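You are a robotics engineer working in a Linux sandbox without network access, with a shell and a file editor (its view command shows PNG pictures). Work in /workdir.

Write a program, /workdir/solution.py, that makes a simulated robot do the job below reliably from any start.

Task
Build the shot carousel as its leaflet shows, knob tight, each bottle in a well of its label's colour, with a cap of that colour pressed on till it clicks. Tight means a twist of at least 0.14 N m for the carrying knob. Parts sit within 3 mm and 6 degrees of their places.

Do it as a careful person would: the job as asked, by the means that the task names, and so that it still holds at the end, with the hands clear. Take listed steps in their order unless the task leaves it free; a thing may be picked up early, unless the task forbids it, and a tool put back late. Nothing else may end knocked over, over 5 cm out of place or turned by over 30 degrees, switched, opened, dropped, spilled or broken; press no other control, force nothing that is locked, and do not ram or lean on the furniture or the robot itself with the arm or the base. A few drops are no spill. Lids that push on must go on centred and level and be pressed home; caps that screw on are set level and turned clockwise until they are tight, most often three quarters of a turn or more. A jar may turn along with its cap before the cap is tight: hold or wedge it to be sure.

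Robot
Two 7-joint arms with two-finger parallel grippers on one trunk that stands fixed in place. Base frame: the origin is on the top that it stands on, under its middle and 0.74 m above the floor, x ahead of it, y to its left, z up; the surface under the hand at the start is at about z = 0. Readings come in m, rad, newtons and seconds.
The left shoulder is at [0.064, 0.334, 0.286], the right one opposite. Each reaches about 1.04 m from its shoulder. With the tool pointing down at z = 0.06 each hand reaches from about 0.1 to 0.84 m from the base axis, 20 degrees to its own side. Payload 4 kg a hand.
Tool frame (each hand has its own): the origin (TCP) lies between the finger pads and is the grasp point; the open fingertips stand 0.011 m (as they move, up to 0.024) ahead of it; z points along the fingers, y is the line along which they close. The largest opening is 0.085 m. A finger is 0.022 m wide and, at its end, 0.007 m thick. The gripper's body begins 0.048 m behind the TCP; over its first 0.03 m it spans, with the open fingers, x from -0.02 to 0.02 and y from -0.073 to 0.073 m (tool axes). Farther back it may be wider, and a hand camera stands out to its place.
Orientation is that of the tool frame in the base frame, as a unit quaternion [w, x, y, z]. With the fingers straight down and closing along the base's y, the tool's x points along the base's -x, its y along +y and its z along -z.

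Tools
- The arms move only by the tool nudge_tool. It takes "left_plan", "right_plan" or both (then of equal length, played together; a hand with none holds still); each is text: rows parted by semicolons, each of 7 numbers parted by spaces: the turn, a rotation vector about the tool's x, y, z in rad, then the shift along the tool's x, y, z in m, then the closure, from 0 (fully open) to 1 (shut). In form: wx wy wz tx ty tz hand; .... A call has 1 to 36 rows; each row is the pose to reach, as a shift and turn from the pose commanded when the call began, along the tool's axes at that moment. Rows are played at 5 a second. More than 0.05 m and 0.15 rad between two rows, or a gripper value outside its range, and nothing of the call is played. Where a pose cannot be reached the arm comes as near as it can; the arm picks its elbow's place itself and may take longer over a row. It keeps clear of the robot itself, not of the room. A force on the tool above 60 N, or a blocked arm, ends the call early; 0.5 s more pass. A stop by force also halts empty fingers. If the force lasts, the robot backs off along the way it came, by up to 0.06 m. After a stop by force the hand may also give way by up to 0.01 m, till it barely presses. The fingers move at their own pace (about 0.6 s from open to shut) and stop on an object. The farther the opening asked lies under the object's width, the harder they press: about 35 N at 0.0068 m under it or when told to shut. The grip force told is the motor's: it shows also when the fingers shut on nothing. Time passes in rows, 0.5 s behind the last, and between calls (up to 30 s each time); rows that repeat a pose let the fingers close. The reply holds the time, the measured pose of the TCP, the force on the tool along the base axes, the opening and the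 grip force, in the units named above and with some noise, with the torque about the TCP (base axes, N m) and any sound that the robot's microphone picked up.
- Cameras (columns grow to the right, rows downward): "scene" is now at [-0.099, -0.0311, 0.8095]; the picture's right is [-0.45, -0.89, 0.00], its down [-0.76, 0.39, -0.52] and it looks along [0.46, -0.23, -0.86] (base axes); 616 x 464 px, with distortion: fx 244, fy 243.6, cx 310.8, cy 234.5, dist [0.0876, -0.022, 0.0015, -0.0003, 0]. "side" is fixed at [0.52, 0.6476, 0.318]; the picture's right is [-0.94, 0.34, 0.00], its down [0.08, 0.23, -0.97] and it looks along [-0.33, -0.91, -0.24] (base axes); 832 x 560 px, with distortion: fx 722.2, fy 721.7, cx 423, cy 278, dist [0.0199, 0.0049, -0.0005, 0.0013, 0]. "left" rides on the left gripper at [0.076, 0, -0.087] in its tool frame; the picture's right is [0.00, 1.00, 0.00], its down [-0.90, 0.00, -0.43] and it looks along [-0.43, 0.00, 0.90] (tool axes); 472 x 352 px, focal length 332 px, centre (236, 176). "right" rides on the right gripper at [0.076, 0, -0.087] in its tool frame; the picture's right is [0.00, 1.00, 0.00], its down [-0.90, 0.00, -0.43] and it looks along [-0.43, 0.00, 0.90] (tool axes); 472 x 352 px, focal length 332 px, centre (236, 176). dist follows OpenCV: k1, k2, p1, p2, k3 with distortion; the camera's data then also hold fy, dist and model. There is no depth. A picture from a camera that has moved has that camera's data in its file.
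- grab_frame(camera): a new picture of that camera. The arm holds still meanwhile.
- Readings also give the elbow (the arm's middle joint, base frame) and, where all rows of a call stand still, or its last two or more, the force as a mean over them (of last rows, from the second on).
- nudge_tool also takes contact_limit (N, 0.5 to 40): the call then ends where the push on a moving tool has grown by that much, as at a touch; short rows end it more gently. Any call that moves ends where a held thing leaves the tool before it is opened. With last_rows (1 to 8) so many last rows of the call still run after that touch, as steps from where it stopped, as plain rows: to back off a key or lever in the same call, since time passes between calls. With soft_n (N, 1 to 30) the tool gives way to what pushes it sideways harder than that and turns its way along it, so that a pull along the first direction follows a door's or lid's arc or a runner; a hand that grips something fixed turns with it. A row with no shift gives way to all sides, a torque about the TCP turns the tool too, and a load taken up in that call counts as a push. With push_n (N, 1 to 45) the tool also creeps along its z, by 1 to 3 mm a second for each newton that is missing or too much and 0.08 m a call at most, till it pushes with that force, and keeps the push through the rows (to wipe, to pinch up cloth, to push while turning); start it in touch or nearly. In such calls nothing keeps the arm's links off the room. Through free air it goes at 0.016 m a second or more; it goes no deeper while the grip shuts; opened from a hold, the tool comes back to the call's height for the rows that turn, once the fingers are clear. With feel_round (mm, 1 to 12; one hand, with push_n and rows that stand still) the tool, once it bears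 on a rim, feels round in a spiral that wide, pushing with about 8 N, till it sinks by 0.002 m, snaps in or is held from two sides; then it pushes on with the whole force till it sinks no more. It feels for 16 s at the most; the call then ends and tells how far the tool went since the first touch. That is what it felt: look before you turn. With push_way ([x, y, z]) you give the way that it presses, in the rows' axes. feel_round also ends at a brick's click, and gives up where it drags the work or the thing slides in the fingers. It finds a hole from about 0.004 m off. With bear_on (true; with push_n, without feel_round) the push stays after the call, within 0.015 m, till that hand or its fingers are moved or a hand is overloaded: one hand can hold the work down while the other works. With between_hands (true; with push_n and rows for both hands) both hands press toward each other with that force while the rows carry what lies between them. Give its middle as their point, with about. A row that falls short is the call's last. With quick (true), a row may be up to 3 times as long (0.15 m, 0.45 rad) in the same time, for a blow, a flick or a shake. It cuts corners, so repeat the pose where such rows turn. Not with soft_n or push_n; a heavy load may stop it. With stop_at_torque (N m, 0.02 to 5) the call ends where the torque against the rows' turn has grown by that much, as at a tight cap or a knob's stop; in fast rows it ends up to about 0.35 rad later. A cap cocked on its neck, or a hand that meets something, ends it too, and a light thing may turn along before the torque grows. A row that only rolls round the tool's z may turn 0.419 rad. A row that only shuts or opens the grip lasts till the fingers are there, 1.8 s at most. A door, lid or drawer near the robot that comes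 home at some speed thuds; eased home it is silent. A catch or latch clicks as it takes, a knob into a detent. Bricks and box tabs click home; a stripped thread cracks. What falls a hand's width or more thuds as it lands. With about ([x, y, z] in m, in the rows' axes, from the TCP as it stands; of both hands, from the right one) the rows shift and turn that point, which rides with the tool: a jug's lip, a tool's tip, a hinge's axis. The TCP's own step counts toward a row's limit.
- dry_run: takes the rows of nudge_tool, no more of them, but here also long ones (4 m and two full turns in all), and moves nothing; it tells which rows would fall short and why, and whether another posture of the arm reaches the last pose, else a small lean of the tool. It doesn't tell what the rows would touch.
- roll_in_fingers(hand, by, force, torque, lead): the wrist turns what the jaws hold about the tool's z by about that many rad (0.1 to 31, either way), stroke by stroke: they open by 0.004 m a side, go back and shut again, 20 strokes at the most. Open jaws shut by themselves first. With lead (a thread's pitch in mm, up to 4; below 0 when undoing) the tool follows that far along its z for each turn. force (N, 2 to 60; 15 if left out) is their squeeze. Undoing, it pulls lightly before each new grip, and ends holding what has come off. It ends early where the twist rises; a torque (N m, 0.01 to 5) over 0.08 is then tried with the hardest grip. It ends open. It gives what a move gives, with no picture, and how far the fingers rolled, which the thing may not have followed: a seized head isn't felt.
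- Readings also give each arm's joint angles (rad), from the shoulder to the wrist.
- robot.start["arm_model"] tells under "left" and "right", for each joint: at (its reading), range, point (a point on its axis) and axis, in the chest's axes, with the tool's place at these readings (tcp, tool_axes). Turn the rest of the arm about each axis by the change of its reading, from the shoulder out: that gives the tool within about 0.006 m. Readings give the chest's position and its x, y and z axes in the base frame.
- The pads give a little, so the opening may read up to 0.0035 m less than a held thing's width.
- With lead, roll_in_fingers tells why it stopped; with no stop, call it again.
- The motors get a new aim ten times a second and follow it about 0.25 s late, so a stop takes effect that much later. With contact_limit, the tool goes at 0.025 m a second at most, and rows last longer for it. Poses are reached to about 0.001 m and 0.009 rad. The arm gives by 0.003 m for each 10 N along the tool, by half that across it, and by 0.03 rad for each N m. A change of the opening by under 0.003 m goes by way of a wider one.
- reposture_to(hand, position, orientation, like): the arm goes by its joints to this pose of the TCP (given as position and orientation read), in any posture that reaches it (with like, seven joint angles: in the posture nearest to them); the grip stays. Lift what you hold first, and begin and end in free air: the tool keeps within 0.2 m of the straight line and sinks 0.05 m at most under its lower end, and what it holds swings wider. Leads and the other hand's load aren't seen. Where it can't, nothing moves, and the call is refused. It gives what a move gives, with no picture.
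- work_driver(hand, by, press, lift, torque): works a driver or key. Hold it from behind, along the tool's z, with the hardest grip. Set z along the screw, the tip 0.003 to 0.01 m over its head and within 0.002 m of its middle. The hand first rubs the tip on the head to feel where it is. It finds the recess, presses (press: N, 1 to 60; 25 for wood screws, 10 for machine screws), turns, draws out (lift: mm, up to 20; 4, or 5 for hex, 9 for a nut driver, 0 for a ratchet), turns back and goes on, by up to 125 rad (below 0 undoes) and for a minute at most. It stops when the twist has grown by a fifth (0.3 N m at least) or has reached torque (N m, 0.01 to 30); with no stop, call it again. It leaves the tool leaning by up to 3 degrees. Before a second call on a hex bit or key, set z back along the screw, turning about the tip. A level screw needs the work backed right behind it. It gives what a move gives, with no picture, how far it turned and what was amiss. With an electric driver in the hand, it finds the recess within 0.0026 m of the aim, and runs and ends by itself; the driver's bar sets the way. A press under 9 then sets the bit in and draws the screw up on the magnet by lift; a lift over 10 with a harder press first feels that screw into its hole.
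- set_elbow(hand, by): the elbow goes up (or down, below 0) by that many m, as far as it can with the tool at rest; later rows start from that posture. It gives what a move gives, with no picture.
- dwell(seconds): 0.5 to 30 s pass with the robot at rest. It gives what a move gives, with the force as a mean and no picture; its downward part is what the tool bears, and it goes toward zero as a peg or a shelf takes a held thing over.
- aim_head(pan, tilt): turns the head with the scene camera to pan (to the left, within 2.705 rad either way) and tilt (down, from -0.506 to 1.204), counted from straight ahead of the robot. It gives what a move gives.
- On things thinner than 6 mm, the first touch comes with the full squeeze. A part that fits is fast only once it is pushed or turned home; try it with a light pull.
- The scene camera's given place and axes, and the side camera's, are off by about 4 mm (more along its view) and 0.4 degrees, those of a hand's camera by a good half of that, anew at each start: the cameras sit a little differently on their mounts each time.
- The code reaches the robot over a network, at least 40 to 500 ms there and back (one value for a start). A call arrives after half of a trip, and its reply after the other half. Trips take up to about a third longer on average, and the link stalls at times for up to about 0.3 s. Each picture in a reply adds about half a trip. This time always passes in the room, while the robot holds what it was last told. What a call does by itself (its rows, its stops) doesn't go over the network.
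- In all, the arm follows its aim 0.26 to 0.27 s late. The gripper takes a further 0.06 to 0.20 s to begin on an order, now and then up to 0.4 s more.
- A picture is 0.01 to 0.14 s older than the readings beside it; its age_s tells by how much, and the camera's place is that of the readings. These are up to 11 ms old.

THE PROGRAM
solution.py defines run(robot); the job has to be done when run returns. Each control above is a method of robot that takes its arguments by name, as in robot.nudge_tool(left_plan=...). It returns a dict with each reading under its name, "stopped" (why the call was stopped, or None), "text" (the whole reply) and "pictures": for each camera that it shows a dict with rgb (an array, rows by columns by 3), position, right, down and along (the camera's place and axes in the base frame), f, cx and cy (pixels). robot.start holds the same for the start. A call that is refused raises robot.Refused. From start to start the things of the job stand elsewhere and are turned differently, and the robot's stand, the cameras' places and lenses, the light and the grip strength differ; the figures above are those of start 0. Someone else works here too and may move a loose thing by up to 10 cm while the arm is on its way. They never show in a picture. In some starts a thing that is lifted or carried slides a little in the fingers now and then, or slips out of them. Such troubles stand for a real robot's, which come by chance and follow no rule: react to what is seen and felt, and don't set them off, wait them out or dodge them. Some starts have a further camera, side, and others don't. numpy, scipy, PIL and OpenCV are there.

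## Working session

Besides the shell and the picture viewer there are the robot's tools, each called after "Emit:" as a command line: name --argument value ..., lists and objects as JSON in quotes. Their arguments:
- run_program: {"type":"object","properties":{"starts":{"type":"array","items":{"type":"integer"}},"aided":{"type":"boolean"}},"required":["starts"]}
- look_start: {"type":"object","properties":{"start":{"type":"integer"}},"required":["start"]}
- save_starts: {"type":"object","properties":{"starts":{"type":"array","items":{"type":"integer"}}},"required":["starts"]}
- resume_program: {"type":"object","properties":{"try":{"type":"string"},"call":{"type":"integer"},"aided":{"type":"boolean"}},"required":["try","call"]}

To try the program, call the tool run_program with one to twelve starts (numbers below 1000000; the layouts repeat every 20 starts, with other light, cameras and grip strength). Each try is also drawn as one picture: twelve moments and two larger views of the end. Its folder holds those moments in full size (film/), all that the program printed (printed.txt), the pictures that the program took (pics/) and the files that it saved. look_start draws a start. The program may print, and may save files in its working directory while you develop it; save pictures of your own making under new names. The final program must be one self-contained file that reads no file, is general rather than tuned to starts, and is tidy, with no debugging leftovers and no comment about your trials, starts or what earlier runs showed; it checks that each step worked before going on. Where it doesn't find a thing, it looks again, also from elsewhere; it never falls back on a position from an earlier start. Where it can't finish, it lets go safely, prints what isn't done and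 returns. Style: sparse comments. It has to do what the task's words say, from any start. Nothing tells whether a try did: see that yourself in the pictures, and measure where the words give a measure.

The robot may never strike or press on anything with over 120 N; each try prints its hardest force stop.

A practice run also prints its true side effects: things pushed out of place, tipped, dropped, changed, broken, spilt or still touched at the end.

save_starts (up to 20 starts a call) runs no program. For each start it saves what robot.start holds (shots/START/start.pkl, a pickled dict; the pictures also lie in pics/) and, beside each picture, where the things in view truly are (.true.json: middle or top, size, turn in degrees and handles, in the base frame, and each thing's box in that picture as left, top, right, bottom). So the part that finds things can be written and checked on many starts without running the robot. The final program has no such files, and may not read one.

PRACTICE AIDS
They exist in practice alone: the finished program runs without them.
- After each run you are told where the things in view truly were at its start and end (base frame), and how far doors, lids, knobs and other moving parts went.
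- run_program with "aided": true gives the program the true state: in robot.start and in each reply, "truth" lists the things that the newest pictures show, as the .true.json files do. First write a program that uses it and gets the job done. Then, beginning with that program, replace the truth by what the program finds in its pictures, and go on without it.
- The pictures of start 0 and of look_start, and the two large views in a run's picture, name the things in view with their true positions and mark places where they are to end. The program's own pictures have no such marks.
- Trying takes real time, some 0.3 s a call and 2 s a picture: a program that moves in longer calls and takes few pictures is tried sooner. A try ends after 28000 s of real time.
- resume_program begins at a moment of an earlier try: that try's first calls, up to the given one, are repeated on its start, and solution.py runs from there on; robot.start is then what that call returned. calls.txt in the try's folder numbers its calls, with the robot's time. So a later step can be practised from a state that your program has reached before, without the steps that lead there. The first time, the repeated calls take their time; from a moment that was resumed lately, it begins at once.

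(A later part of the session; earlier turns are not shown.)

```bash
cd /workdir && cat src/d_space.py src/e_arms.py src/f_moves.py src/g_world.py
```

```text
# ---------------------------------------------------------------- reach and clearance

def hand_spheres(width):
    """Spheres (x, y, z, r) in the tool frame that cover fingers, gripper, camera and wrist."""
    tip, half = tip_reach(width), width / 2
    s = []
    for side in (-1, 1):
        for back in np.arange(0.004, 0.04, 0.007):
            s += [(x, side * (half + 0.004), tip - back, 0.004) for x in (-0.0075, 0, 0.0075)]
        s += [(0, side * (half + 0.008), tip - back, 0.006) for back in (0.017, 0.025, 0.033)]
        for x in (-0.007, 0.007):
            s += [(x, side * (half + out), tip - back, 0.009)
                  for out, back in ((0.009, 0.045), (0.017, 0.049), (0.023, 0.055), (0.025, 0.066))]
    span = 0.053 + 0.1 * width
    s += [(x, y, z, 0.012) for x in (-0.009, 0.009) for y in np.linspace(-span, span, 9) for z in (-0.06, -0.082)]
    s += [(-0.046, y, z, 0.016) for y in (-0.02, 0, 0.02) for z in (-0.102, -0.127)]
    s += [(0.082, y, -0.1, 0.022) for y in (-0.01, 0.01)] + [(0.052, 0, -0.117, 0.012)]
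    s += [(0.055, y, -0.165, 0.022) for y in (-0.027, 0, 0.027)]
    s += [(0, 0, z, 0.042) for z in (-0.112, -0.14, -0.17, -0.2, -0.235)]
    s += [(0, 0, -0.275, 0.05), (0, 0, -WRIST_TO_TCP, 0.055)]
    return np.array(s)


def sphere_chain(a, b, count, radius):
    return np.c_[np.linspace(a, b, count), np.full(count, radius)]


def cylinder_distance(points, cylinders):
    """Distance to the nearest of the upright cylinders (x, y, r, bottom, top)."""
    c = np.asarray(cylinders, float).reshape(-1, 5)
    out = np.hypot(points[..., 0, None] - c[:, 0], points[..., 1, None] - c[:, 1]) - c[:, 2]
    over = np.maximum(points[..., 2, None] - c[:, 4], c[:, 3] - points[..., 2, None])
    gap = np.hypot(np.maximum(out, 0), np.maximum(over, 0)) + np.minimum(np.maximum(out, over), 0)
    return gap.min(axis=-1, initial=1.0)


@dataclass
class Room:
    """The corner that the table stands in, the leaflet, and the line left of which other things stand."""
    right: float
    back: float
    leaflet_front: float
    leaflet_right: float
    left: float = 2.0

    def distance(self, points):
        x, y, z = np.moveaxis(points, -1, 0)
        leaflet = np.maximum.reduce([(self.leaflet_front - x) * 0.82 + z * 0.57, self.leaflet_right - y, z - 0.3])
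        others = np.maximum(self.left - y, z - 0.16)
        return np.minimum.reduce([y - self.right - 0.008, self.back - x - 0.012, leaflet - 0.005, others])


class Chain:
    """An arm's joints, to foresee where the robot will put its elbow."""

    def __init__(self, model, chest):
        self.zero = np.array(model["at"])
        self.points = np.vstack([model["point"], model["tcp"]]) + chest
        self.hinges = unit(np.array(model["axis"]))
        self.tool = np.array(model["tool_axes"]).T

    def place(self, joints):
        frame, points, hinges = np.eye(3), [self.points[0]], []
        for hinge, swing, link in zip(self.hinges, turn(self.hinges * (joints - self.zero)[:, None]), np.diff(self.points, axis=0)):
            hinges.append(frame @ hinge)
            frame = frame @ swing
            points.append(points[-1] + frame @ link)
        return np.array(points), np.array(hinges), frame @ self.tool

    def elbows(self, joints, poses):
        joints, found = np.array(joints), []
        for pose in poses:
            for _ in range(3):
                points, hinges, axes = self.place(joints)
                error = np.r_[pose.p - points[-1], Rotation.from_matrix(pose.axes @ axes.T).as_rotvec()]
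                jacobian = np.hstack([np.cross(hinges, points[-1] - points[:-1]), hinges]).T
                joints = joints + jacobian.T @ np.linalg.solve(jacobian @ jacobian.T + 1e-4 * np.eye(6), error)
            found.append(points[3])
        return np.array(found)


class Space:
    """Tells which tool poses an arm reaches with its elbow up, and how much room they leave."""

    def __init__(self, start):
        chest = np.array(start["chest position"])
        self.chain = {hand: Chain(start["arm_model"][hand], chest) for hand in HANDS}
        self.shoulder = {hand: at_height(chain.points[0], chain.points[1, 2]) for hand, chain in self.chain.items()}
        self.stands = [(0.01, 0, 0.05, 0, 0.09)] + [(x, 0, 0.036, 0.08, 0.125) for x in (0.03, 0, -0.04, -0.08)]
        self.stands += [(0.06, y, 0.019, 0.08, 0.125) for y in (-0.014, 0.014)]
        for x, y, _ in self.shoulder.values():
            self.stands += [(x, y, 0.048, 0, 0.22), (x, y, 0.068, 0.22, 0.35)]
        self.pole = np.vstack([sphere_chain((-0.02, 0, 0.12), (-0.15, 0, 0.78), 22, 0.025), [-0.11, -0.02, 0.83, 0.08]])
        self.room = None

    def has_view(self, eye, point):
        return cylinder_distance(np.linspace(point, eye, 25)[1:], self.stands).min() > 0.012

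    def posture(self, hand, poses):
        """Joint angles, elbows, wrists and a mask of what is reachable."""
        shoulder, (p, axes) = self.shoulder[hand], frames(poses)
        wrist = p - WRIST_TO_TCP * axes[:, :, 2]
        d = wrist - shoulder
        azimuth = bearing(d)
        bend = np.arccos(np.clip((norm(d) ** 2 - UPPER_ARM ** 2 - FOREARM ** 2) / (2 * UPPER_ARM * FOREARM), -1, 1))
        lean = np.arctan2(norm(d[:, :2]), d[:, 2]) - np.arctan2(FOREARM * np.sin(bend), UPPER_ARM + FOREARM * np.cos(bend))
        elbow = shoulder + UPPER_ARM * (turn_z(azimuth) @ turn_y(lean))[:, :, 2]
        local = np.swapaxes(turn_z(azimuth) @ turn_y(lean + bend), 1, 2) @ axes
        swivel = np.arctan2(local[:, 1, 2], local[:, 0, 2])
        nod = np.arccos(np.clip(local[:, 2, 2], -1, 1))
        roll = np.arctan2(-local[:, 2, 1], local[:, 2, 0])
        sign = 1 if hand == "left" else -1
        joints = np.c_[-sign * azimuth, lean, 0 * lean, bend, sign * swivel, nod, sign * roll]
        ok = ((bend > 0.4) & (bend < 2.46) & (nod > 0.25) & (nod < 1.98) & (abs(roll) < 2.8)
              & (abs(swivel) < 1.75) & (abs(azimuth) < 2.2) & (norm(d[:, :2]) > 0.17))
        return joints, elbow, wrist, ok

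    def gaps(self, p, axes, elbows, spheres, things, other_arm):
        """Least gap round the arm for each tool place and elbow."""
        balls, result = np.vstack([self.pole, other_arm]), []
        for tcp, tool, elbow in zip(p, axes, elbows):
            arm = np.vstack([np.c_[tcp + spheres[:, :3] @ tool.T, spheres[:, 3]],
                             sphere_chain(tcp - WRIST_TO_TCP * tool[:, 2], elbow, 6, 0.055), [*elbow, 0.07]])
            at, radius = arm[:, :3], arm[:, 3]
            near = balls[norm(balls[:, None, :3] - at[::6]).min(axis=1) < 0.25]
            to_balls = (norm(at[:, None] - near[:, :3]) - near[:, 3]).min(axis=1, initial=1.0)
            to_table = np.where(radius > 0.0115, at[:, 2] - 0.003, 1.0)
            gaps = [self.room.distance(at), cylinder_distance(at, self.stands) - 0.006, to_balls - 0.015,
                    cylinder_distance(at, things) - 0.002, to_table]
            result.append((np.minimum.reduce(gaps) - radius).min())
        return np.array(result)

    def clearance(self, hand, poses, spheres, things, other_arm, joints=None):
        """Least gap at each pose, or -1 where it is out of reach; with joints, the poses are a path from there."""
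        p, axes = frames(poses)
        _, elbows, _, ok = self.posture(hand, poses)
        if joints is not None:
            elbows = self.chain[hand].elbows(joints, poses)
        result = np.full(len(p), -1.0)
        result[ok] = self.gaps(p[ok], axes[ok], elbows[ok], spheres, things, other_arm)
        return result

    def swing_clearance(self, hand, joints, new_joints, spheres, things, other_arm):
        points, _, axes = map(np.array, zip(*map(self.chain[hand].place, np.linspace(joints, new_joints, 30))))
        return self.gaps(points[:, -1], axes, points[:, 3], spheres, things, other_arm)

    def wrist_offset(self, hand, pose):
        return (pose.p - WRIST_TO_TCP * pose.axes[:, 2] - self.shoulder[hand])[:2]

    def roll(self, hand, pose):
        """How far the tool is turned anticlockwise from the middle of its range."""
        return wrap(pose.yaw - bearing(self.wrist_offset(hand, pose)) - np.pi)

    def effort(self, hand, here, pose):
        roll = self.roll(hand, pose)
        return 30 * norm(pose.p - here.p) + 3 * abs(roll - self.roll(hand, here)) + 2 * roll ** 2

    def sweep(self, hand, a, b):
        """Poses from a to b that keep the wrist off the shoulder and the roll within its range."""
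        shoulder = self.shoulder[hand]
        ends = np.array([self.wrist_offset(hand, q) for q in (a, b)])
        rolls = np.array([self.roll(hand, q) for q in (a, b)]) + np.pi
        count = int(max(norm(b.p - a.p) / 0.025, abs(np.diff(rolls + bearing(ends))[0]) / 0.2, abs(b.pitch - a.pitch) / 0.08)) + 2
        line = np.linspace(*ends, count)
        line = unit(line) * np.maximum(norm(line), min(0.29, *norm(ends)))[:, None]
        yaws = bearing(line) + np.linspace(*rolls, count)
        pitches = np.linspace(a.pitch, b.pitch, count)
        xy = shoulder[:2] + line + WRIST_TO_TCP * tool_axes(yaws, pitches)[:, :2, 2]
        return [Pose(*q) for q in zip(np.c_[xy, np.linspace(a.p[2], b.p[2], count)], yaws, pitches)]


# ---------------------------------------------------------------- motion

def eased(length):
    """Fractions of a way that is so many full-speed rows long, with a soft start and end."""
    count = 1
    while True:
        i = np.arange(count)
        speed = np.minimum.reduce([np.ones(count), 0.35 * (i + 1), 0.2 + 0.35 * i[::-1]])
        if speed.sum() >= length:
            return np.cumsum(speed) / speed.sum()
        count += 1


def timed(poses, step):
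    """Rows (position, axes) along the poses."""
    p = np.array([q.p for q in poses])
    angles = np.c_[np.unwrap([q.yaw for q in poses]), [q.pitch for q in poses]]
    along = np.r_[0, np.cumsum(np.maximum(norm(np.diff(p, axis=0)) / step, norm(np.diff(angles, axis=0)) / 0.135) + 1e-9)]
    rows = np.array([np.interp(eased(along[-1]) * along[-1], along, v) for v in np.c_[p, angles].T]).T
    return [(row[:3], tool_axes(*row[3:])) for row in rows]


class Arms:
    """Sends poses in the base frame to the robot and keeps its newest readings."""

    def __init__(self, robot):
        self.robot = robot
        self.reading = robot.start
        self.aim = {hand: self.frame(hand) for hand in HANDS}
        self.closure = {hand: 0.0 for hand in HANDS}
        self.heard = ""

    def frame(self, hand):
        w, x, y, z = self.reading[hand + "_orientation"]
        return np.array(self.reading[hand + "_position"]), Rotation.from_quat([x, y, z, w]).as_matrix()

    def pose(self, hand):
        p, axes = self.aim[hand]
        return Pose(p, np.arctan2(-axes[0, 1], axes[1, 1]), np.arctan2(-axes[2, 0], -axes[2, 2]))

    def width(self, hand):
        return self.reading[hand + "_width"]

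    def joints(self, hand):
        return np.array(self.reading[hand + "_joint angles"])

    def force(self, hand):
        return np.array(self.reading[hand + "_force"])

    def call(self, control, **arguments):
        self.reading = getattr(self.robot, control)(**arguments)
        self.heard += " " + str(self.reading.get("heard") or "")
        return self.reading["stopped"]

    def plan(self, hand, rows):
        p, axes = self.aim[hand]
        lines, last = [], np.zeros(3)
        for q, r in rows:
            short = Rotation.from_matrix(axes.T @ r).as_rotvec()
            last = min((short + n * TAU * unit(short) for n in (0, -1, 1)), key=lambda v: norm(v - last))
            lines.append(" ".join(f"{v:.5f}" for v in [*last, *(q - p) @ axes, self.closure[hand]]))
        return {hand + "_plan": "; ".join(lines)}

    def play(self, hand, rows, **options):
        """Plays the rows; returns why they ended early, or None."""
        for first in range(0, len(rows), 36):
            chunk = rows[first:first + 36]
            stopped = self.call("nudge_tool", **self.plan(hand, chunk), **options)
            p, axes = self.frame(hand)
            strayed = norm(p - chunk[-1][0]) > 0.005 or np.linalg.norm(axes - chunk[-1][1]) > 0.03
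            self.aim[hand] = (p, axes) if stopped or strayed or "push_n" in options else chunk[-1]
            if stopped:
                return stopped
        return None

    def follow(self, hand, legs, step=0.045, **options):
        return self.play(hand, [row for leg in legs for row in timed(leg, step)], **options)

    def move(self, hand, pose, step=0.035, **options):
        return self.follow(hand, [[self.pose(hand), pose]], step, **options)

    def settle(self, hand, pose, within=0.6 * MM):
        """Goes to a nearby pose and trims what the joints' friction leaves over."""
        trim = np.zeros(3)
        for attempt in range(5):
            error = self.frame(hand)[0] - pose.p
            aimed = self.pose(hand)
            if norm(error * [1, 1, 0.5]) < within and abs(wrap(aimed.yaw - pose.yaw)) + abs(aimed.pitch - pose.pitch) < 0.005:
                return
            if attempt or norm(aimed.p - pose.p) < 0.3 * MM:
                trim -= np.clip(0.6 * error, -1.5 * MM, 1.5 * MM)
            self.move(hand, pose.shifted(trim), step=0.02)

    def set_opening(self, hand, width):
        """Takes effect with the next move."""
        self.closure[hand] = float(np.clip(1 - width / OPEN, 0, 1))

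    def grip(self, hand, width):
        self.set_opening(hand, width)
        self.play(hand, [self.aim[hand]])

    def press(self, hand, force, **options):
        down = -self.aim[hand][1][2]
        return self.play(hand, [self.aim[hand]] * 6, push_n=force, push_way=down.tolist(), **options)

    def twist(self, hand, angle, rate, **options):
        """Rolls the tool clockwise, at most by rate in a row. Returns whether a torque stopped it."""
        p, axes = self.aim[hand]
        return "torque" in str(self.play(hand, [(p, axes @ turn_z(angle * f)) for f in eased(abs(angle) / rate)], **options))

    def would_reach(self, hand, legs):
        poses = [q for leg in legs for q in leg[1:-1:3] + [leg[-1]]]
        poses = [poses[i] for i in np.unique(np.linspace(0, len(poses) - 1, 36).round().astype(int))]
        return "would fall short" not in self.robot.dry_run(**self.plan(hand, [(q.p, q.axes) for q in poses]))["text"]

    def reposture(self, hand, pose, joints):
        x, y, z, w = Rotation.from_matrix(pose.axes).as_quat().tolist()
        try:
            self.call("reposture_to", hand=hand, position=pose.p.tolist(), orientation=[w, x, y, z], like=joints.tolist())
        except self.robot.Refused:
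            return False
        self.aim[hand] = self.frame(hand)
        return True


def passable(gaps):
    """Whether a way is clear, but for the tight spots that it leaves or ends in."""
    at_ends = np.minimum(np.maximum.accumulate(gaps), np.maximum.accumulate(gaps[::-1])[::-1])
    return gaps[-1] > -0.02 and (gaps > np.minimum(at_ends, 0) - 3 * MM).all()


class Mover:
    """Takes the hands from place to place, one at work and the other parked high."""

    def __init__(self, robot):
        self.robot = robot
        self.arms = Arms(robot)
        self.space = Space(robot.start)
        self.parking = {hand: Pose(at_height(self.space.shoulder[hand] + 0.315 * heading(azimuth), 0.44), azimuth + np.pi, 0.0)
                        for hand, azimuth in zip(HANDS, (0.7, 0.1))}

    def other_arm(self, hand, parked=True):
        other = HANDS[hand == "left"]
        pose = self.parking[other] if parked else self.arms.pose(other)
        _, (elbow,), (wrist,), _ = self.space.posture(other, [pose])
        if not parked:
            elbow = self.arms.reading[other + "_elbow"]
        return np.vstack([sphere_chain(self.space.shoulder[other] + 0.08 * UP, elbow, 6, 0.065),
                          sphere_chain(elbow, wrist, 5, 0.06), sphere_chain(wrist, pose.p + 0.05 * UP, 5, 0.09)])

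    def routes(self, hand, goal, heights):
        """Ways that rise, go across and sink: direct ones first, then detours."""
        here, shoulder = self.arms.pose(hand), self.space.shoulder[hand]
        outwards = [bearing(point - shoulder) for point in ((here.p + goal.p) / 2, np.array([0.33, 0, 0]))]
        for azimuth, z in product([None, *outwards], heights):
            detour = [] if azimuth is None else [Pose(at_height(shoulder + 0.38 * heading(azimuth), z), azimuth + np.pi, 0.0)]
            stops = [here] * int(z > here.p[2] + MM) + [here.raised_to(z), *detour, goal.raised_to(z)]
            stops += [goal] * int(z > goal.p[2] + MM)
            yield [self.space.sweep(hand, *pair) for pair in zip(stops, stops[1:])]

    def elbow_drift(self, hand, path):
        """How far from upright the elbow will stand at the end of the path."""
        elbows = self.space.chain[hand].elbows(self.arms.joints(hand), path)
        return norm(elbows[-1] - self.space.posture(hand, path[-1:])[1][0])

    def find_route(self, hand, goal, setting, floor, most_drift):
        lowest = max(floor, min(self.arms.pose(hand).p[2], goal.p[2]))
        for legs in self.routes(hand, goal, lowest + np.array([0, 0.025, 0.05, 0.08, 0.11, 0.15, 0.2, 0.27])):
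            path = list(chain(*legs))
            if all(passable(self.space.clearance(hand, path, *setting, joints)) for joints in (None, self.arms.joints(hand))):
                if self.elbow_drift(hand, path) > most_drift:
                    return None
                if self.arms.would_reach(hand, legs):
                    return legs
        return None

    def straighten(self, hand, goal, setting):
        """Stands the elbow upright again, going by the joints to a pose high on the way to the goal."""
        for legs in self.routes(hand, goal, (0.26, 0.35, 0.44)):
            poses = [q for q in chain(*legs) if q.p[2] > 0.255][::-3]
            postures, _, _, ok = self.space.posture(hand, poses)
            for i in np.flatnonzero(ok):
                gaps = self.space.swing_clearance(hand, self.arms.joints(hand), postures[i], *setting) - 0.008
                if gaps[-1] > 0 and passable(gaps) and self.arms.reposture(hand, poses[i], postures[i]):
                    return

    def travel(self, hand, goal, things, load=np.zeros((0, 4)), floor=0.14):
        """Goes by the lowest route that is well clear of the things; level legs keep the TCP above floor."""
        spheres = np.vstack([hand_spheres(self.arms.width(hand)), load])
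        setting = spheres, np.add(things, [0, 0, 0.012, 0, 0.008]), self.other_arm(hand, parked=False)
        twisted = abs(self.arms.joints(hand)[2]) > 1.5 and self.arms.joints(hand)[1] < 0
        legs = not twisted and self.find_route(hand, goal, setting, floor, 0.15)
        if not legs:
            self.straighten(hand, goal, setting)
            legs = self.find_route(hand, goal, setting, floor, np.inf)
        if not legs:
            return False
        stopped = self.arms.follow(hand, legs)
        if not stopped and 0.004 < norm(self.arms.frame(hand)[0] - goal.p) < 0.03:
            stopped = self.arms.move(hand, goal)
        if stopped or norm(self.arms.frame(hand)[0] - goal.p) > 0.008:
            raise Trouble(f"the {hand} hand was stopped on its way")
        return True

    def park(self, hand, things):
        goal = self.parking[hand]
        if norm(self.arms.pose(hand).p - goal.p) > 0.01:
            if not self.travel(hand, goal, things, floor=0.22):
                raise Trouble(f"the {hand} hand finds no way to its parking place")
            if self.elbow_drift(hand, [goal]) > 0.03 or abs(self.arms.joints(hand)[2]) > 1.5:
                self.arms.reposture(hand, goal, self.space.posture(hand, [goal])[0][0])


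# ---------------------------------------------------------------- what stands where

class World:
    """The carousel so far, and the loose parts, each with its votes: above zero it is attested, else in doubt."""

    def __init__(self, space):
        self.space = space
        self.loose = {}
        self.built = []
        self.mounts = {hand: np.zeros(6) for hand in HANDS}

    def parts(self, but=None):
        return [part for part in [*self.built, *self.loose] if part is not but and self.loose.get(part, 1) > 0]

    def doubts(self):
        return [part for part, votes in self.loose.items() if votes <= 0]

    def cylinders(self, but=None):
        return np.reshape([c for part in [*self.built, *self.loose] if part is not but for c in part.cylinders()], (-1, 5))

    def has_room(self, part):
        return all(part.gap_to(other) > 0 for other in [*self.built, *self.loose])

    def is_possible(self, part):
        return (self.space.room.distance(part.spot) > -0.01 and part.spot[0] > -0.02
                and all(part.gap_to(other) > -0.008 for other in self.parts(but=part)))

    def neighbours(self, part, reach):
        """The loose parts that come within reach of this one's middle, the nearest first."""
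        gaps = {other: cylinder_distance(part.spot, other.cylinders()) for other in self.parts(but=part) if other in self.loose}
        return sorted((other for other in gaps if gaps[other] < reach), key=gaps.get)

    def mounted(self, kind):
        return [part for part in self.built if part.kind is kind]

    def unmounted(self, kind):
        return kind.count - len(self.mounted(kind))

    def mount(self, part):
        self.loose.pop(part, None)
        self.built.append(part)
        for other in self.built:
            if other.kind in (FOOT, *STACK):
                other.p = at_height(self.base().p, other.p[2])

    def base(self):
        """The part by which the carousel is followed."""
        return (self.mounted(TURNTABLE) or self.built)[0]

    def places(self, kind):
        """The free places on the carousel for a part of this kind."""
        if kind in STACK:
            return [Part(kind, at_height(self.base().p, STACK[kind]))]
        colour = next(colour for colour in BOTTLE if kind in (BOTTLE[colour], CAP[colour]))
        if kind is CAP[colour]:
            points = [bottle.point(CAP_SEAT) for bottle in self.mounted(BOTTLE[colour])]
        else:
            points = [p for table in self.mounted(TURNTABLE) for p in table.wells(WELL_FLOOR)[np.array(WELL_COLOURS) == colour]]
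        return [Part(kind, p) for p in points if all(norm(p - part.p) > 0.02 for part in self.mounted(kind))]

    def found(self, kind):
        """The loose parts of a kind, the best attested first."""
        parts = [part for part, votes in self.loose.items() if part.kind is kind and votes > 0]
        return sorted(parts, key=self.loose.get, reverse=True)[:self.unmounted(kind)]

    def missing(self, kind, held=()):
        return self.unmounted(kind) > len(self.found(kind)) + sum(part.kind is kind for part in held)

    def update(self, view, held=()):
        """Takes in a picture. Returns whether it showed the carousel."""
        carousel_seen = bool(self.built) and self.follow_carousel(view, held)
        for part, votes in self.loose.items():
            others = [*self.parts(but=part), *held]
            sight = in_sight(view, part, others)
            if sight > 0.6 and (votes > 0 or self.is_possible(part)) and (match := recognise(view, part, others, 0.007)):
                part.p, part.axes = match.p, match.axes
                self.loose[part] = max(votes, 0) + 1
            elif sight > 0.9 and self.space.has_view(view.eye, part.spot):
                self.loose[part] = min(votes, 1) - 1
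        for kind in KINDS:
            if self.unmounted(kind):
                self.discover(view, kind, held)
        for kind in KINDS:
            if self.built and kind.topples and self.missing(kind, held):
                self.discover_fallen(view, kind, held)
        self.loose = {part: votes for part, votes in self.loose.items() if self.space.room.distance(part.spot) > -0.01
                      and (votes > 0 or (votes > -2 and self.missing(part.kind, held)))}
        return carousel_seen

    def is_worth_a_fit(self, view, part, others):
        return (self.is_possible(part) and in_sight(view, part, others) > 0.6
                and (part.kind is TURNTABLE or not wrong_colours(view, part, others)))

    def discover(self, view, kind, held):
        for xy in find_rims(view, *kind.rim):
            part, others = Part(kind, at_height(xy, 0.0)), [*self.parts(), *held]
            if self.is_worth_a_fit(view, part, others) and (part := recognise(view, part, others, 0.003)):
                self.loose[part] = 1

    def discover_fallen(self, view, kind, held):
        others = [*self.parts(), *held]
        seeds = (seed for seed in find_fallen(view, kind) if self.is_worth_a_fit(view, seed, others))
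        part = best_match(view, islice(seeds, 12), others, 0.006)
        if part and not any(other.kind is kind and other.stance == part.stance and norm(other.p - part.p) < 0.003 for other in self.loose):
            self.loose[part] = 0

    def follow_carousel(self, view, held=()):
        base = self.base()
        radius, height = base.kind.rim
        others = [*self.parts(but=base), *held]
        match = in_sight(view, base, held) > 0.3 and recognise(view, base, others, 0.006)
        if not match:
            for xy in find_rims(view, radius, base.p[2] + height)[:2]:
                seed = Part(base.kind, at_height(xy, base.p[2]), base.axes)
                match = match or (in_sight(view, seed, held) > 0.6 and recognise(view, seed, held, 0.004))
        if match:
            swing = match.axes @ base.axes.T
            for part, moved in [(part, part.moved(match.p - swing @ base.p, swing)) for part in self.built]:
                part.p, part.axes = moved.p, moved.axes
        return bool(match)

    def check_place(self, view, place):
        """Counts a part as mounted if the picture shows it in this place."""
        reach = 0.01 if place.kind in STACK else 0.005
        part = in_sight(view, place, self.parts()) > 0.3 and recognise(view, place, self.parts(), reach)
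        if part:
            self.mount(part)
        return bool(part)
```

```bash
cd /workdir && cat src/h_look.py src/i_plan.py
```

```text
class Looker(Mover):
    """Keeps the world up to date with the hands' cameras."""

    ANYTHING = [(0, 0, 2, 0, 0.18)]

    def __init__(self, robot):
        super().__init__(robot)
        self.world = World(self.space)
        self.hand = "right"

    def hands(self):
        return sorted(HANDS, key=lambda hand: hand != self.hand)

    def change_to(self, hand):
        if hand != self.hand:
            self.park(self.hand, self.world.cylinders())
            self.hand = hand

    def picture(self):
        hand = self.hand
        self.arms.call("dwell", seconds=0.5)
        picture = self.robot.grab_frame(camera=hand)["pictures"][hand]
        return HandView(picture, hand, self.arms.frame(hand), self.arms.width(hand), self.world.mounts[hand])

    def view_of(self, target, distance, hands=None, facing=None):
        """Brings an empty hand's camera over the target, if possible facing that way."""
        things = self.ANYTHING if distance > 0.35 else np.vstack([self.world.cylinders(), (0, 0, 2, 0, 0.09)])
        poses = []
        for pitch, yaw in product((0.1, -0.2, 0.4), YAWS):
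            axes = tool_axes(yaw, pitch)
            eye = target - distance * axes @ CAMERA_AIM
            if self.space.has_view(eye, target):
                poses.append(Pose(eye - axes @ CAMERA_AT, yaw, pitch))
        for hand in (hands or self.hands()) if poses else ():
            here = self.arms.pose(hand)
            gaps = self.space.clearance(hand, poses, hand_spheres(OPEN), things, self.other_arm(hand))
            costs = [self.space.effort(hand, here, q) + 30 * q.pitch if facing is None
                     else abs(wrap(q.yaw - facing)) + 3 * abs(q.pitch) for q in poses]
            for i in [i for i in np.argsort(costs) if gaps[i] > 0.01][:3]:
                self.change_to(hand)
                if self.travel(hand, poses[i], things):
                    if self.arms.width(hand) < 0.08:
                        self.arms.grip(hand, OPEN)
                    return self.picture()
        return None

    def survey(self, facing=None):
        """Yields pictures from all over the table."""
        for row, y in enumerate(self.space.room.right + np.array([0.72, 0.44, 0.17])):
            for x in (0.14, 0.33, 0.52)[::1 if row % 2 else -1]:
                if view := self.view_of(np.array([x, y, 0.02]), 0.42, HANDS if y > 0.05 else HANDS[::-1], facing):
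                    self.world.update(view)
                    yield view

    def measure_room(self):
        pan, tilt = self.robot.start["head pan, tilt"]
        views = []
        for aside in (0, -0.4, 0.4):
            if aside:
                for hand in HANDS:
                    self.arms.call("set_elbow", hand=hand, by=0.2)
                self.arms.call("aim_head", pan=pan + aside, tilt=tilt)
            views.append(View(self.robot.grab_frame(camera="scene")["pictures"]["scene"]))
            self.space.room = find_room(views)
            if self.space.room:
                break
        else:
            raise Impasse("the table's edges were not found")
        for hand in HANDS:
            self.park(hand, self.ANYTHING)
        views.append(View(self.robot.grab_frame(camera="scene")["pictures"]["scene"]))
        self.space.room = find_room(views) or self.space.room

    def take_stock(self):
        """Finds the parts, then the cameras' true places from close looks at them from several sides."""
        world = self.world
        views = list(self.survey())
        more = chain(self.survey(np.pi), self.survey(0.0))
        while any(map(world.missing, KINDS)) and (view := next(more, None)):
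            views.append(view)
        if world.missing(FOOT) or world.missing(TURNTABLE):
            raise Impasse("the foot or the turntable was not found")
        self.space.room.left = world.found(TURNTABLE)[0].p[1] + TURNTABLE.radius + 0.03
        parts = [part for kind in KINDS for part in world.found(kind)]
        for hand in self.hands():
            handy = self.space.shoulder[hand] * [1, 0.3, 0] + [0.3, 0, 0]
            spot = at_height(min(parts, key=lambda part: norm(part.p - handy)).p, 0.05)
            away = bearing(spot - self.space.shoulder[hand])
            views += filter(None, [self.view_of(spot, 0.25, [hand], away + roll) for roll in (1.1, np.pi, TAU - 1.1)])
        world.mounts, shifts = find_mounts(views, parts)
        for part, shift in zip(parts, shifts):
            part.p = part.p + shift
        world.mount(parts[0])

    def find_carousel(self):
        """Looks where the carousel stands, and whether a part that is missed has come to sit in its place."""
        world = self.world
        if not world.built:
            return
        for view in chain([self.view_of(at_height(world.base().p, 0.05), 0.38)], self.survey(), self.survey(np.pi)):
            for place in world.places(TURNTABLE) if view and world.mounted(RING) and world.missing(TURNTABLE) else ():
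                world.check_place(view, place)
            if view and world.update(view):
                break
        else:
            raise Impasse("the carousel was not found")
        kind = next(filter(world.unmounted, LEAFLET_ORDER))
        for place in world.places(kind):
            if kind not in CAP.values() and world.missing(kind):
                world.check_place(view, place)

    def clear_doubts(self):
        """Looks again, from another side, wherever a part was missed or only glimpsed."""
        world = self.world
        for _ in range(6):
            for part in world.doubts()[-1:]:
                votes = world.loose[part]
                roll = self.space.roll(self.hand, self.arms.pose(self.hand))
                if view := self.view_of(part.middle, 0.36, facing=self.arms.pose(self.hand).yaw - 1.2 * np.sign(roll)):
                    world.update(view)
                if world.loose.get(part) == votes:
                    world.loose[part] -= 1

    def search(self, kind):
        """Looks all over the table for a loose part of this kind."""
        for _ in chain(self.survey(), self.survey(np.pi), self.survey(0.0)):
            self.clear_doubts()
            if self.world.found(kind):
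                return
        raise Impasse(f"no loose {kind.name} was found")


# ---------------------------------------------------------------- choosing grips

Grip = namedtuple("Grip", "cost hand part pose lift")
PITCHES = (0.0, -0.2, 0.2, -0.4, 0.4, -0.6, 0.6, -0.8, 0.8)
RIGHTING_PITCHES = (-0.8, 0.8, 0.6, -1.0, -0.6)
STAND_OFF = 0.09


def grip_pose(part, yaw, pitch):
    """Holds a lying part across its axis, a standing one with the pads' lowest corner at its grip height."""
    tip, lean = tip_reach(part.grip_width), np.clip(pitch / 0.5, -1, 1)
    if part.stance == LYING:
        yaw += wrap(2 * (bearing(part.axes[:, 2]) - yaw)) / 2
        return Pose(part.point(part.kind.side_height) - tool_axes(yaw, pitch) @ [0.003 * lean, 0, tip - 0.008], yaw, pitch)
    ahead, lowest = (0.007 * lean, part.kind.grip_height) if part.stance == UPRIGHT else (0, 0.003)
    on_axis = tool_axes(yaw, pitch) @ [ahead, 0, tip - 0.004]
    height = part.spot[2] + lowest + tip * np.cos(pitch) + PAD_HALF * abs(np.sin(pitch))
    return Pose(at_height(part.p - on_axis, height), yaw, pitch)


def in_tool_frame(part, p, axes):
    held = part.moved(-p @ axes, axes.T)
    return held.flipped() if part.kind in REVERSIBLE and held.axes[2, 2] > 0 else held


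def rest_pose(held, spot, yaw=0.0):
    """The tool pose that puts the held part on the spot, as near to upright as the wrist allows."""
    upright = np.arctan2(-held.axes[0, 2], -held.axes[2, 2])
    pitch = next(pitch for pitch in upright - np.sign(upright) * np.arange(3) * TAU / 4 if abs(pitch) < 1.1)
    return Pose(spot - held.moved(0, tool_axes(yaw, pitch)).spot, yaw, pitch)


def carried(held, pose):
    return held.moved(pose.p, pose.axes)


def rights(grip):
    """Whether the grip lets its part be set down nearer to upright than it is."""
    held = in_tool_frame(grip.part, grip.pose.p, grip.pose.axes)
    return carried(held, rest_pose(held, UP)).stance > grip.part.stance


def backed_off(pose, by=STAND_OFF):
    return pose.shifted(-by * pose.axes[:, 2])


def rising(pose, drift):
    """Straight up or, with drift, also away from whatever made the hand lean."""
    return at_height(-drift * pose.axes[:, 2], 1.0)


def hover_height(place):
    """How high a part's underside is held while its place is looked at."""
    if place.spot[2] < 0.01:
        return 0.11
    return 0.135 if place.kind in BOTTLE.values() else 0.185


class Planner(Looker):
    """Chooses hand, grip and, where a part has to change either, a spot to set it down."""

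    def __init__(self, robot):
        super().__init__(robot)
        self.failed = []

    def failures_at(self, pose):
        return sum(norm(pose.p - bad.p) < 0.02 and abs(wrap(pose.yaw - bad.yaw)) < 0.6 for bad in self.failed)

    def roomy(self, hand, part, poses, opening, drift=0.0):
        """Grips in those poses that leave room to come to the part and to lift it, the best first."""
        spheres, other_arm = hand_spheres(opening), self.other_arm(hand)
        things = self.world.cylinders(but=part)
        if part.kind in STACK and part.spot[2] > 0.01:
            things, poses = [], [q.raised_to(OVER_SPINDLE) for q in poses]
        lift = hover_height(part) - part.spot[2]
        top = max(lift, 0.195 - part.spot[2])
        gaps = np.full(len(poses), 0.015)
        laden = np.vstack([spheres, in_tool_frame(part, poses[0].p, poses[0].axes).spheres()])
        for back, up in [(back, 0) for back in (0, 0.02, 0.05, STAND_OFF)] + [(0, up) for up in (0.015, 0.04, 0.075, lift, top)]:
            way = [backed_off(q, back).shifted(up * rising(q, drift)) for q in poses]
            gaps = np.minimum(gaps, self.space.clearance(hand, way, laden if drift * up else spheres, things, other_arm))
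            poses, gaps = [q for q, gap in zip(poses, gaps) if gap > 0], gaps[gaps > 0]
            if not poses:
                return []
        here = self.arms.pose(hand)
        grips = [Grip(self.space.effort(hand, here, q) - 4000 * gap + 30 * self.failures_at(q), hand, part, q, lift * rising(q, drift))
                 for q, gap in zip(poses, gaps)]
        return sorted(grips, key=lambda grip: grip.cost)

    def grips(self, hand, parts, pitch, slack=PICK_SLACK, drift=0.0):
        grips = []
        for part in parts:
            yaws = bearing(part.axes[:, 2]) + np.array([0, np.pi]) if part.stance == LYING else YAWS
            grips += self.roomy(hand, part, [grip_pose(part, yaw, pitch) for yaw in yaws], part.grip_width + slack, drift)
        return sorted(grips, key=lambda grip: grip.cost)

    def ways_in(self, kind):
        """Each hand and pitch with which a part of this kind can be put on the carousel."""
        for pitch, hand in product(PITCHES[:1 if kind is KNOB else 5], self.hands()):
            if self.grips(hand, self.world.places(kind), pitch, RELEASE_SLACK):
                yield hand, pitch

    def plan_direct(self, parts):
        for hand, pitch in self.ways_in(parts[0].kind):
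            if grips := self.grips(hand, [part for part in parts if part.stance == UPRIGHT], pitch):
                return grips[0]
        return None

    def free_spots(self, part):
        """Spots on the table for the part, the roomy and near ones first."""
        room = self.space.room
        points = level_grid(np.arange(0.1, room.back, 0.02), np.arange(room.right, room.left, 0.02), 0.0).reshape(-1, 3)
        carousel = (*self.world.built[0].p[:2], TURNTABLE.radius + 0.02 * (part.kind is not TURNTABLE), 0, 1)
        things = np.vstack([self.world.cylinders(but=part), self.space.stands, carousel]) * [1, 1, 1, 0, 1]
        gaps = np.minimum(cylinder_distance(points, things), room.distance(points)) - part.footprint
        spots = []
        for i in np.argsort(0.1 * norm(points - part.spot) - np.minimum(gaps, 0.07)):
            if gaps[i] > 0.008 and all(norm(points[i] - spot) > 0.04 for spot in spots):
                spots.append(points[i])
        return spots

    def is_handy(self, part, ways_in):
        """Whether the part could be taken up there for its next step."""
        if part.stance == UPRIGHT:
            return not ways_in or any(self.grips(hand, [part], pitch) for hand, pitch in ways_in)
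        return any(any(map(rights, self.grips(hand, [part], pitch))) for hand, pitch in product(self.hands(), RIGHTING_PITCHES[:2]))

    def releases(self, hand, held, origin, spots, choosy):
        """Spots and yaws at which the held part can be set down; if choosy, only handy ones."""
        ways_in = list(islice(self.ways_in(held.kind), 2))
        for spot in spots:
            poses = [rest_pose(held, spot, yaw) for yaw in YAWS]
            grips = self.roomy(hand, carried(held, poses[0]), poses, origin.grip_width + PICK_SLACK)
            for grip in grips:
                landed = carried(held, grip.pose)
                if self.world.has_room(landed) and (not choosy or self.is_handy(landed, ways_in)):
                    yield spot, grip.pose.yaw
                    break
                if landed.stance != LYING:
                    break

    def plan_aside(self, parts):
        """A grip with which one of the parts can be set down more handily, if possible nearer to upright."""
        fallen = [part for part in parts if part.stance != UPRIGHT]
        for righting, choosy in (True, True), (True, False), (False, True):
            for drift, pitch, hand in product((0.0, 0.6, 1.3), RIGHTING_PITCHES if righting else PITCHES, self.hands()):
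                grips = self.grips(hand, fallen if righting else parts, pitch, PICK_SLACK, drift)
                if grip := next((grip for grip in grips if rights(grip) == righting), None):
                    held = in_tool_frame(grip.part, grip.pose.p, grip.pose.axes)
                    if any(self.releases(hand, held, grip.part, self.free_spots(grip.part), choosy)):
                        return grip
        return None
```

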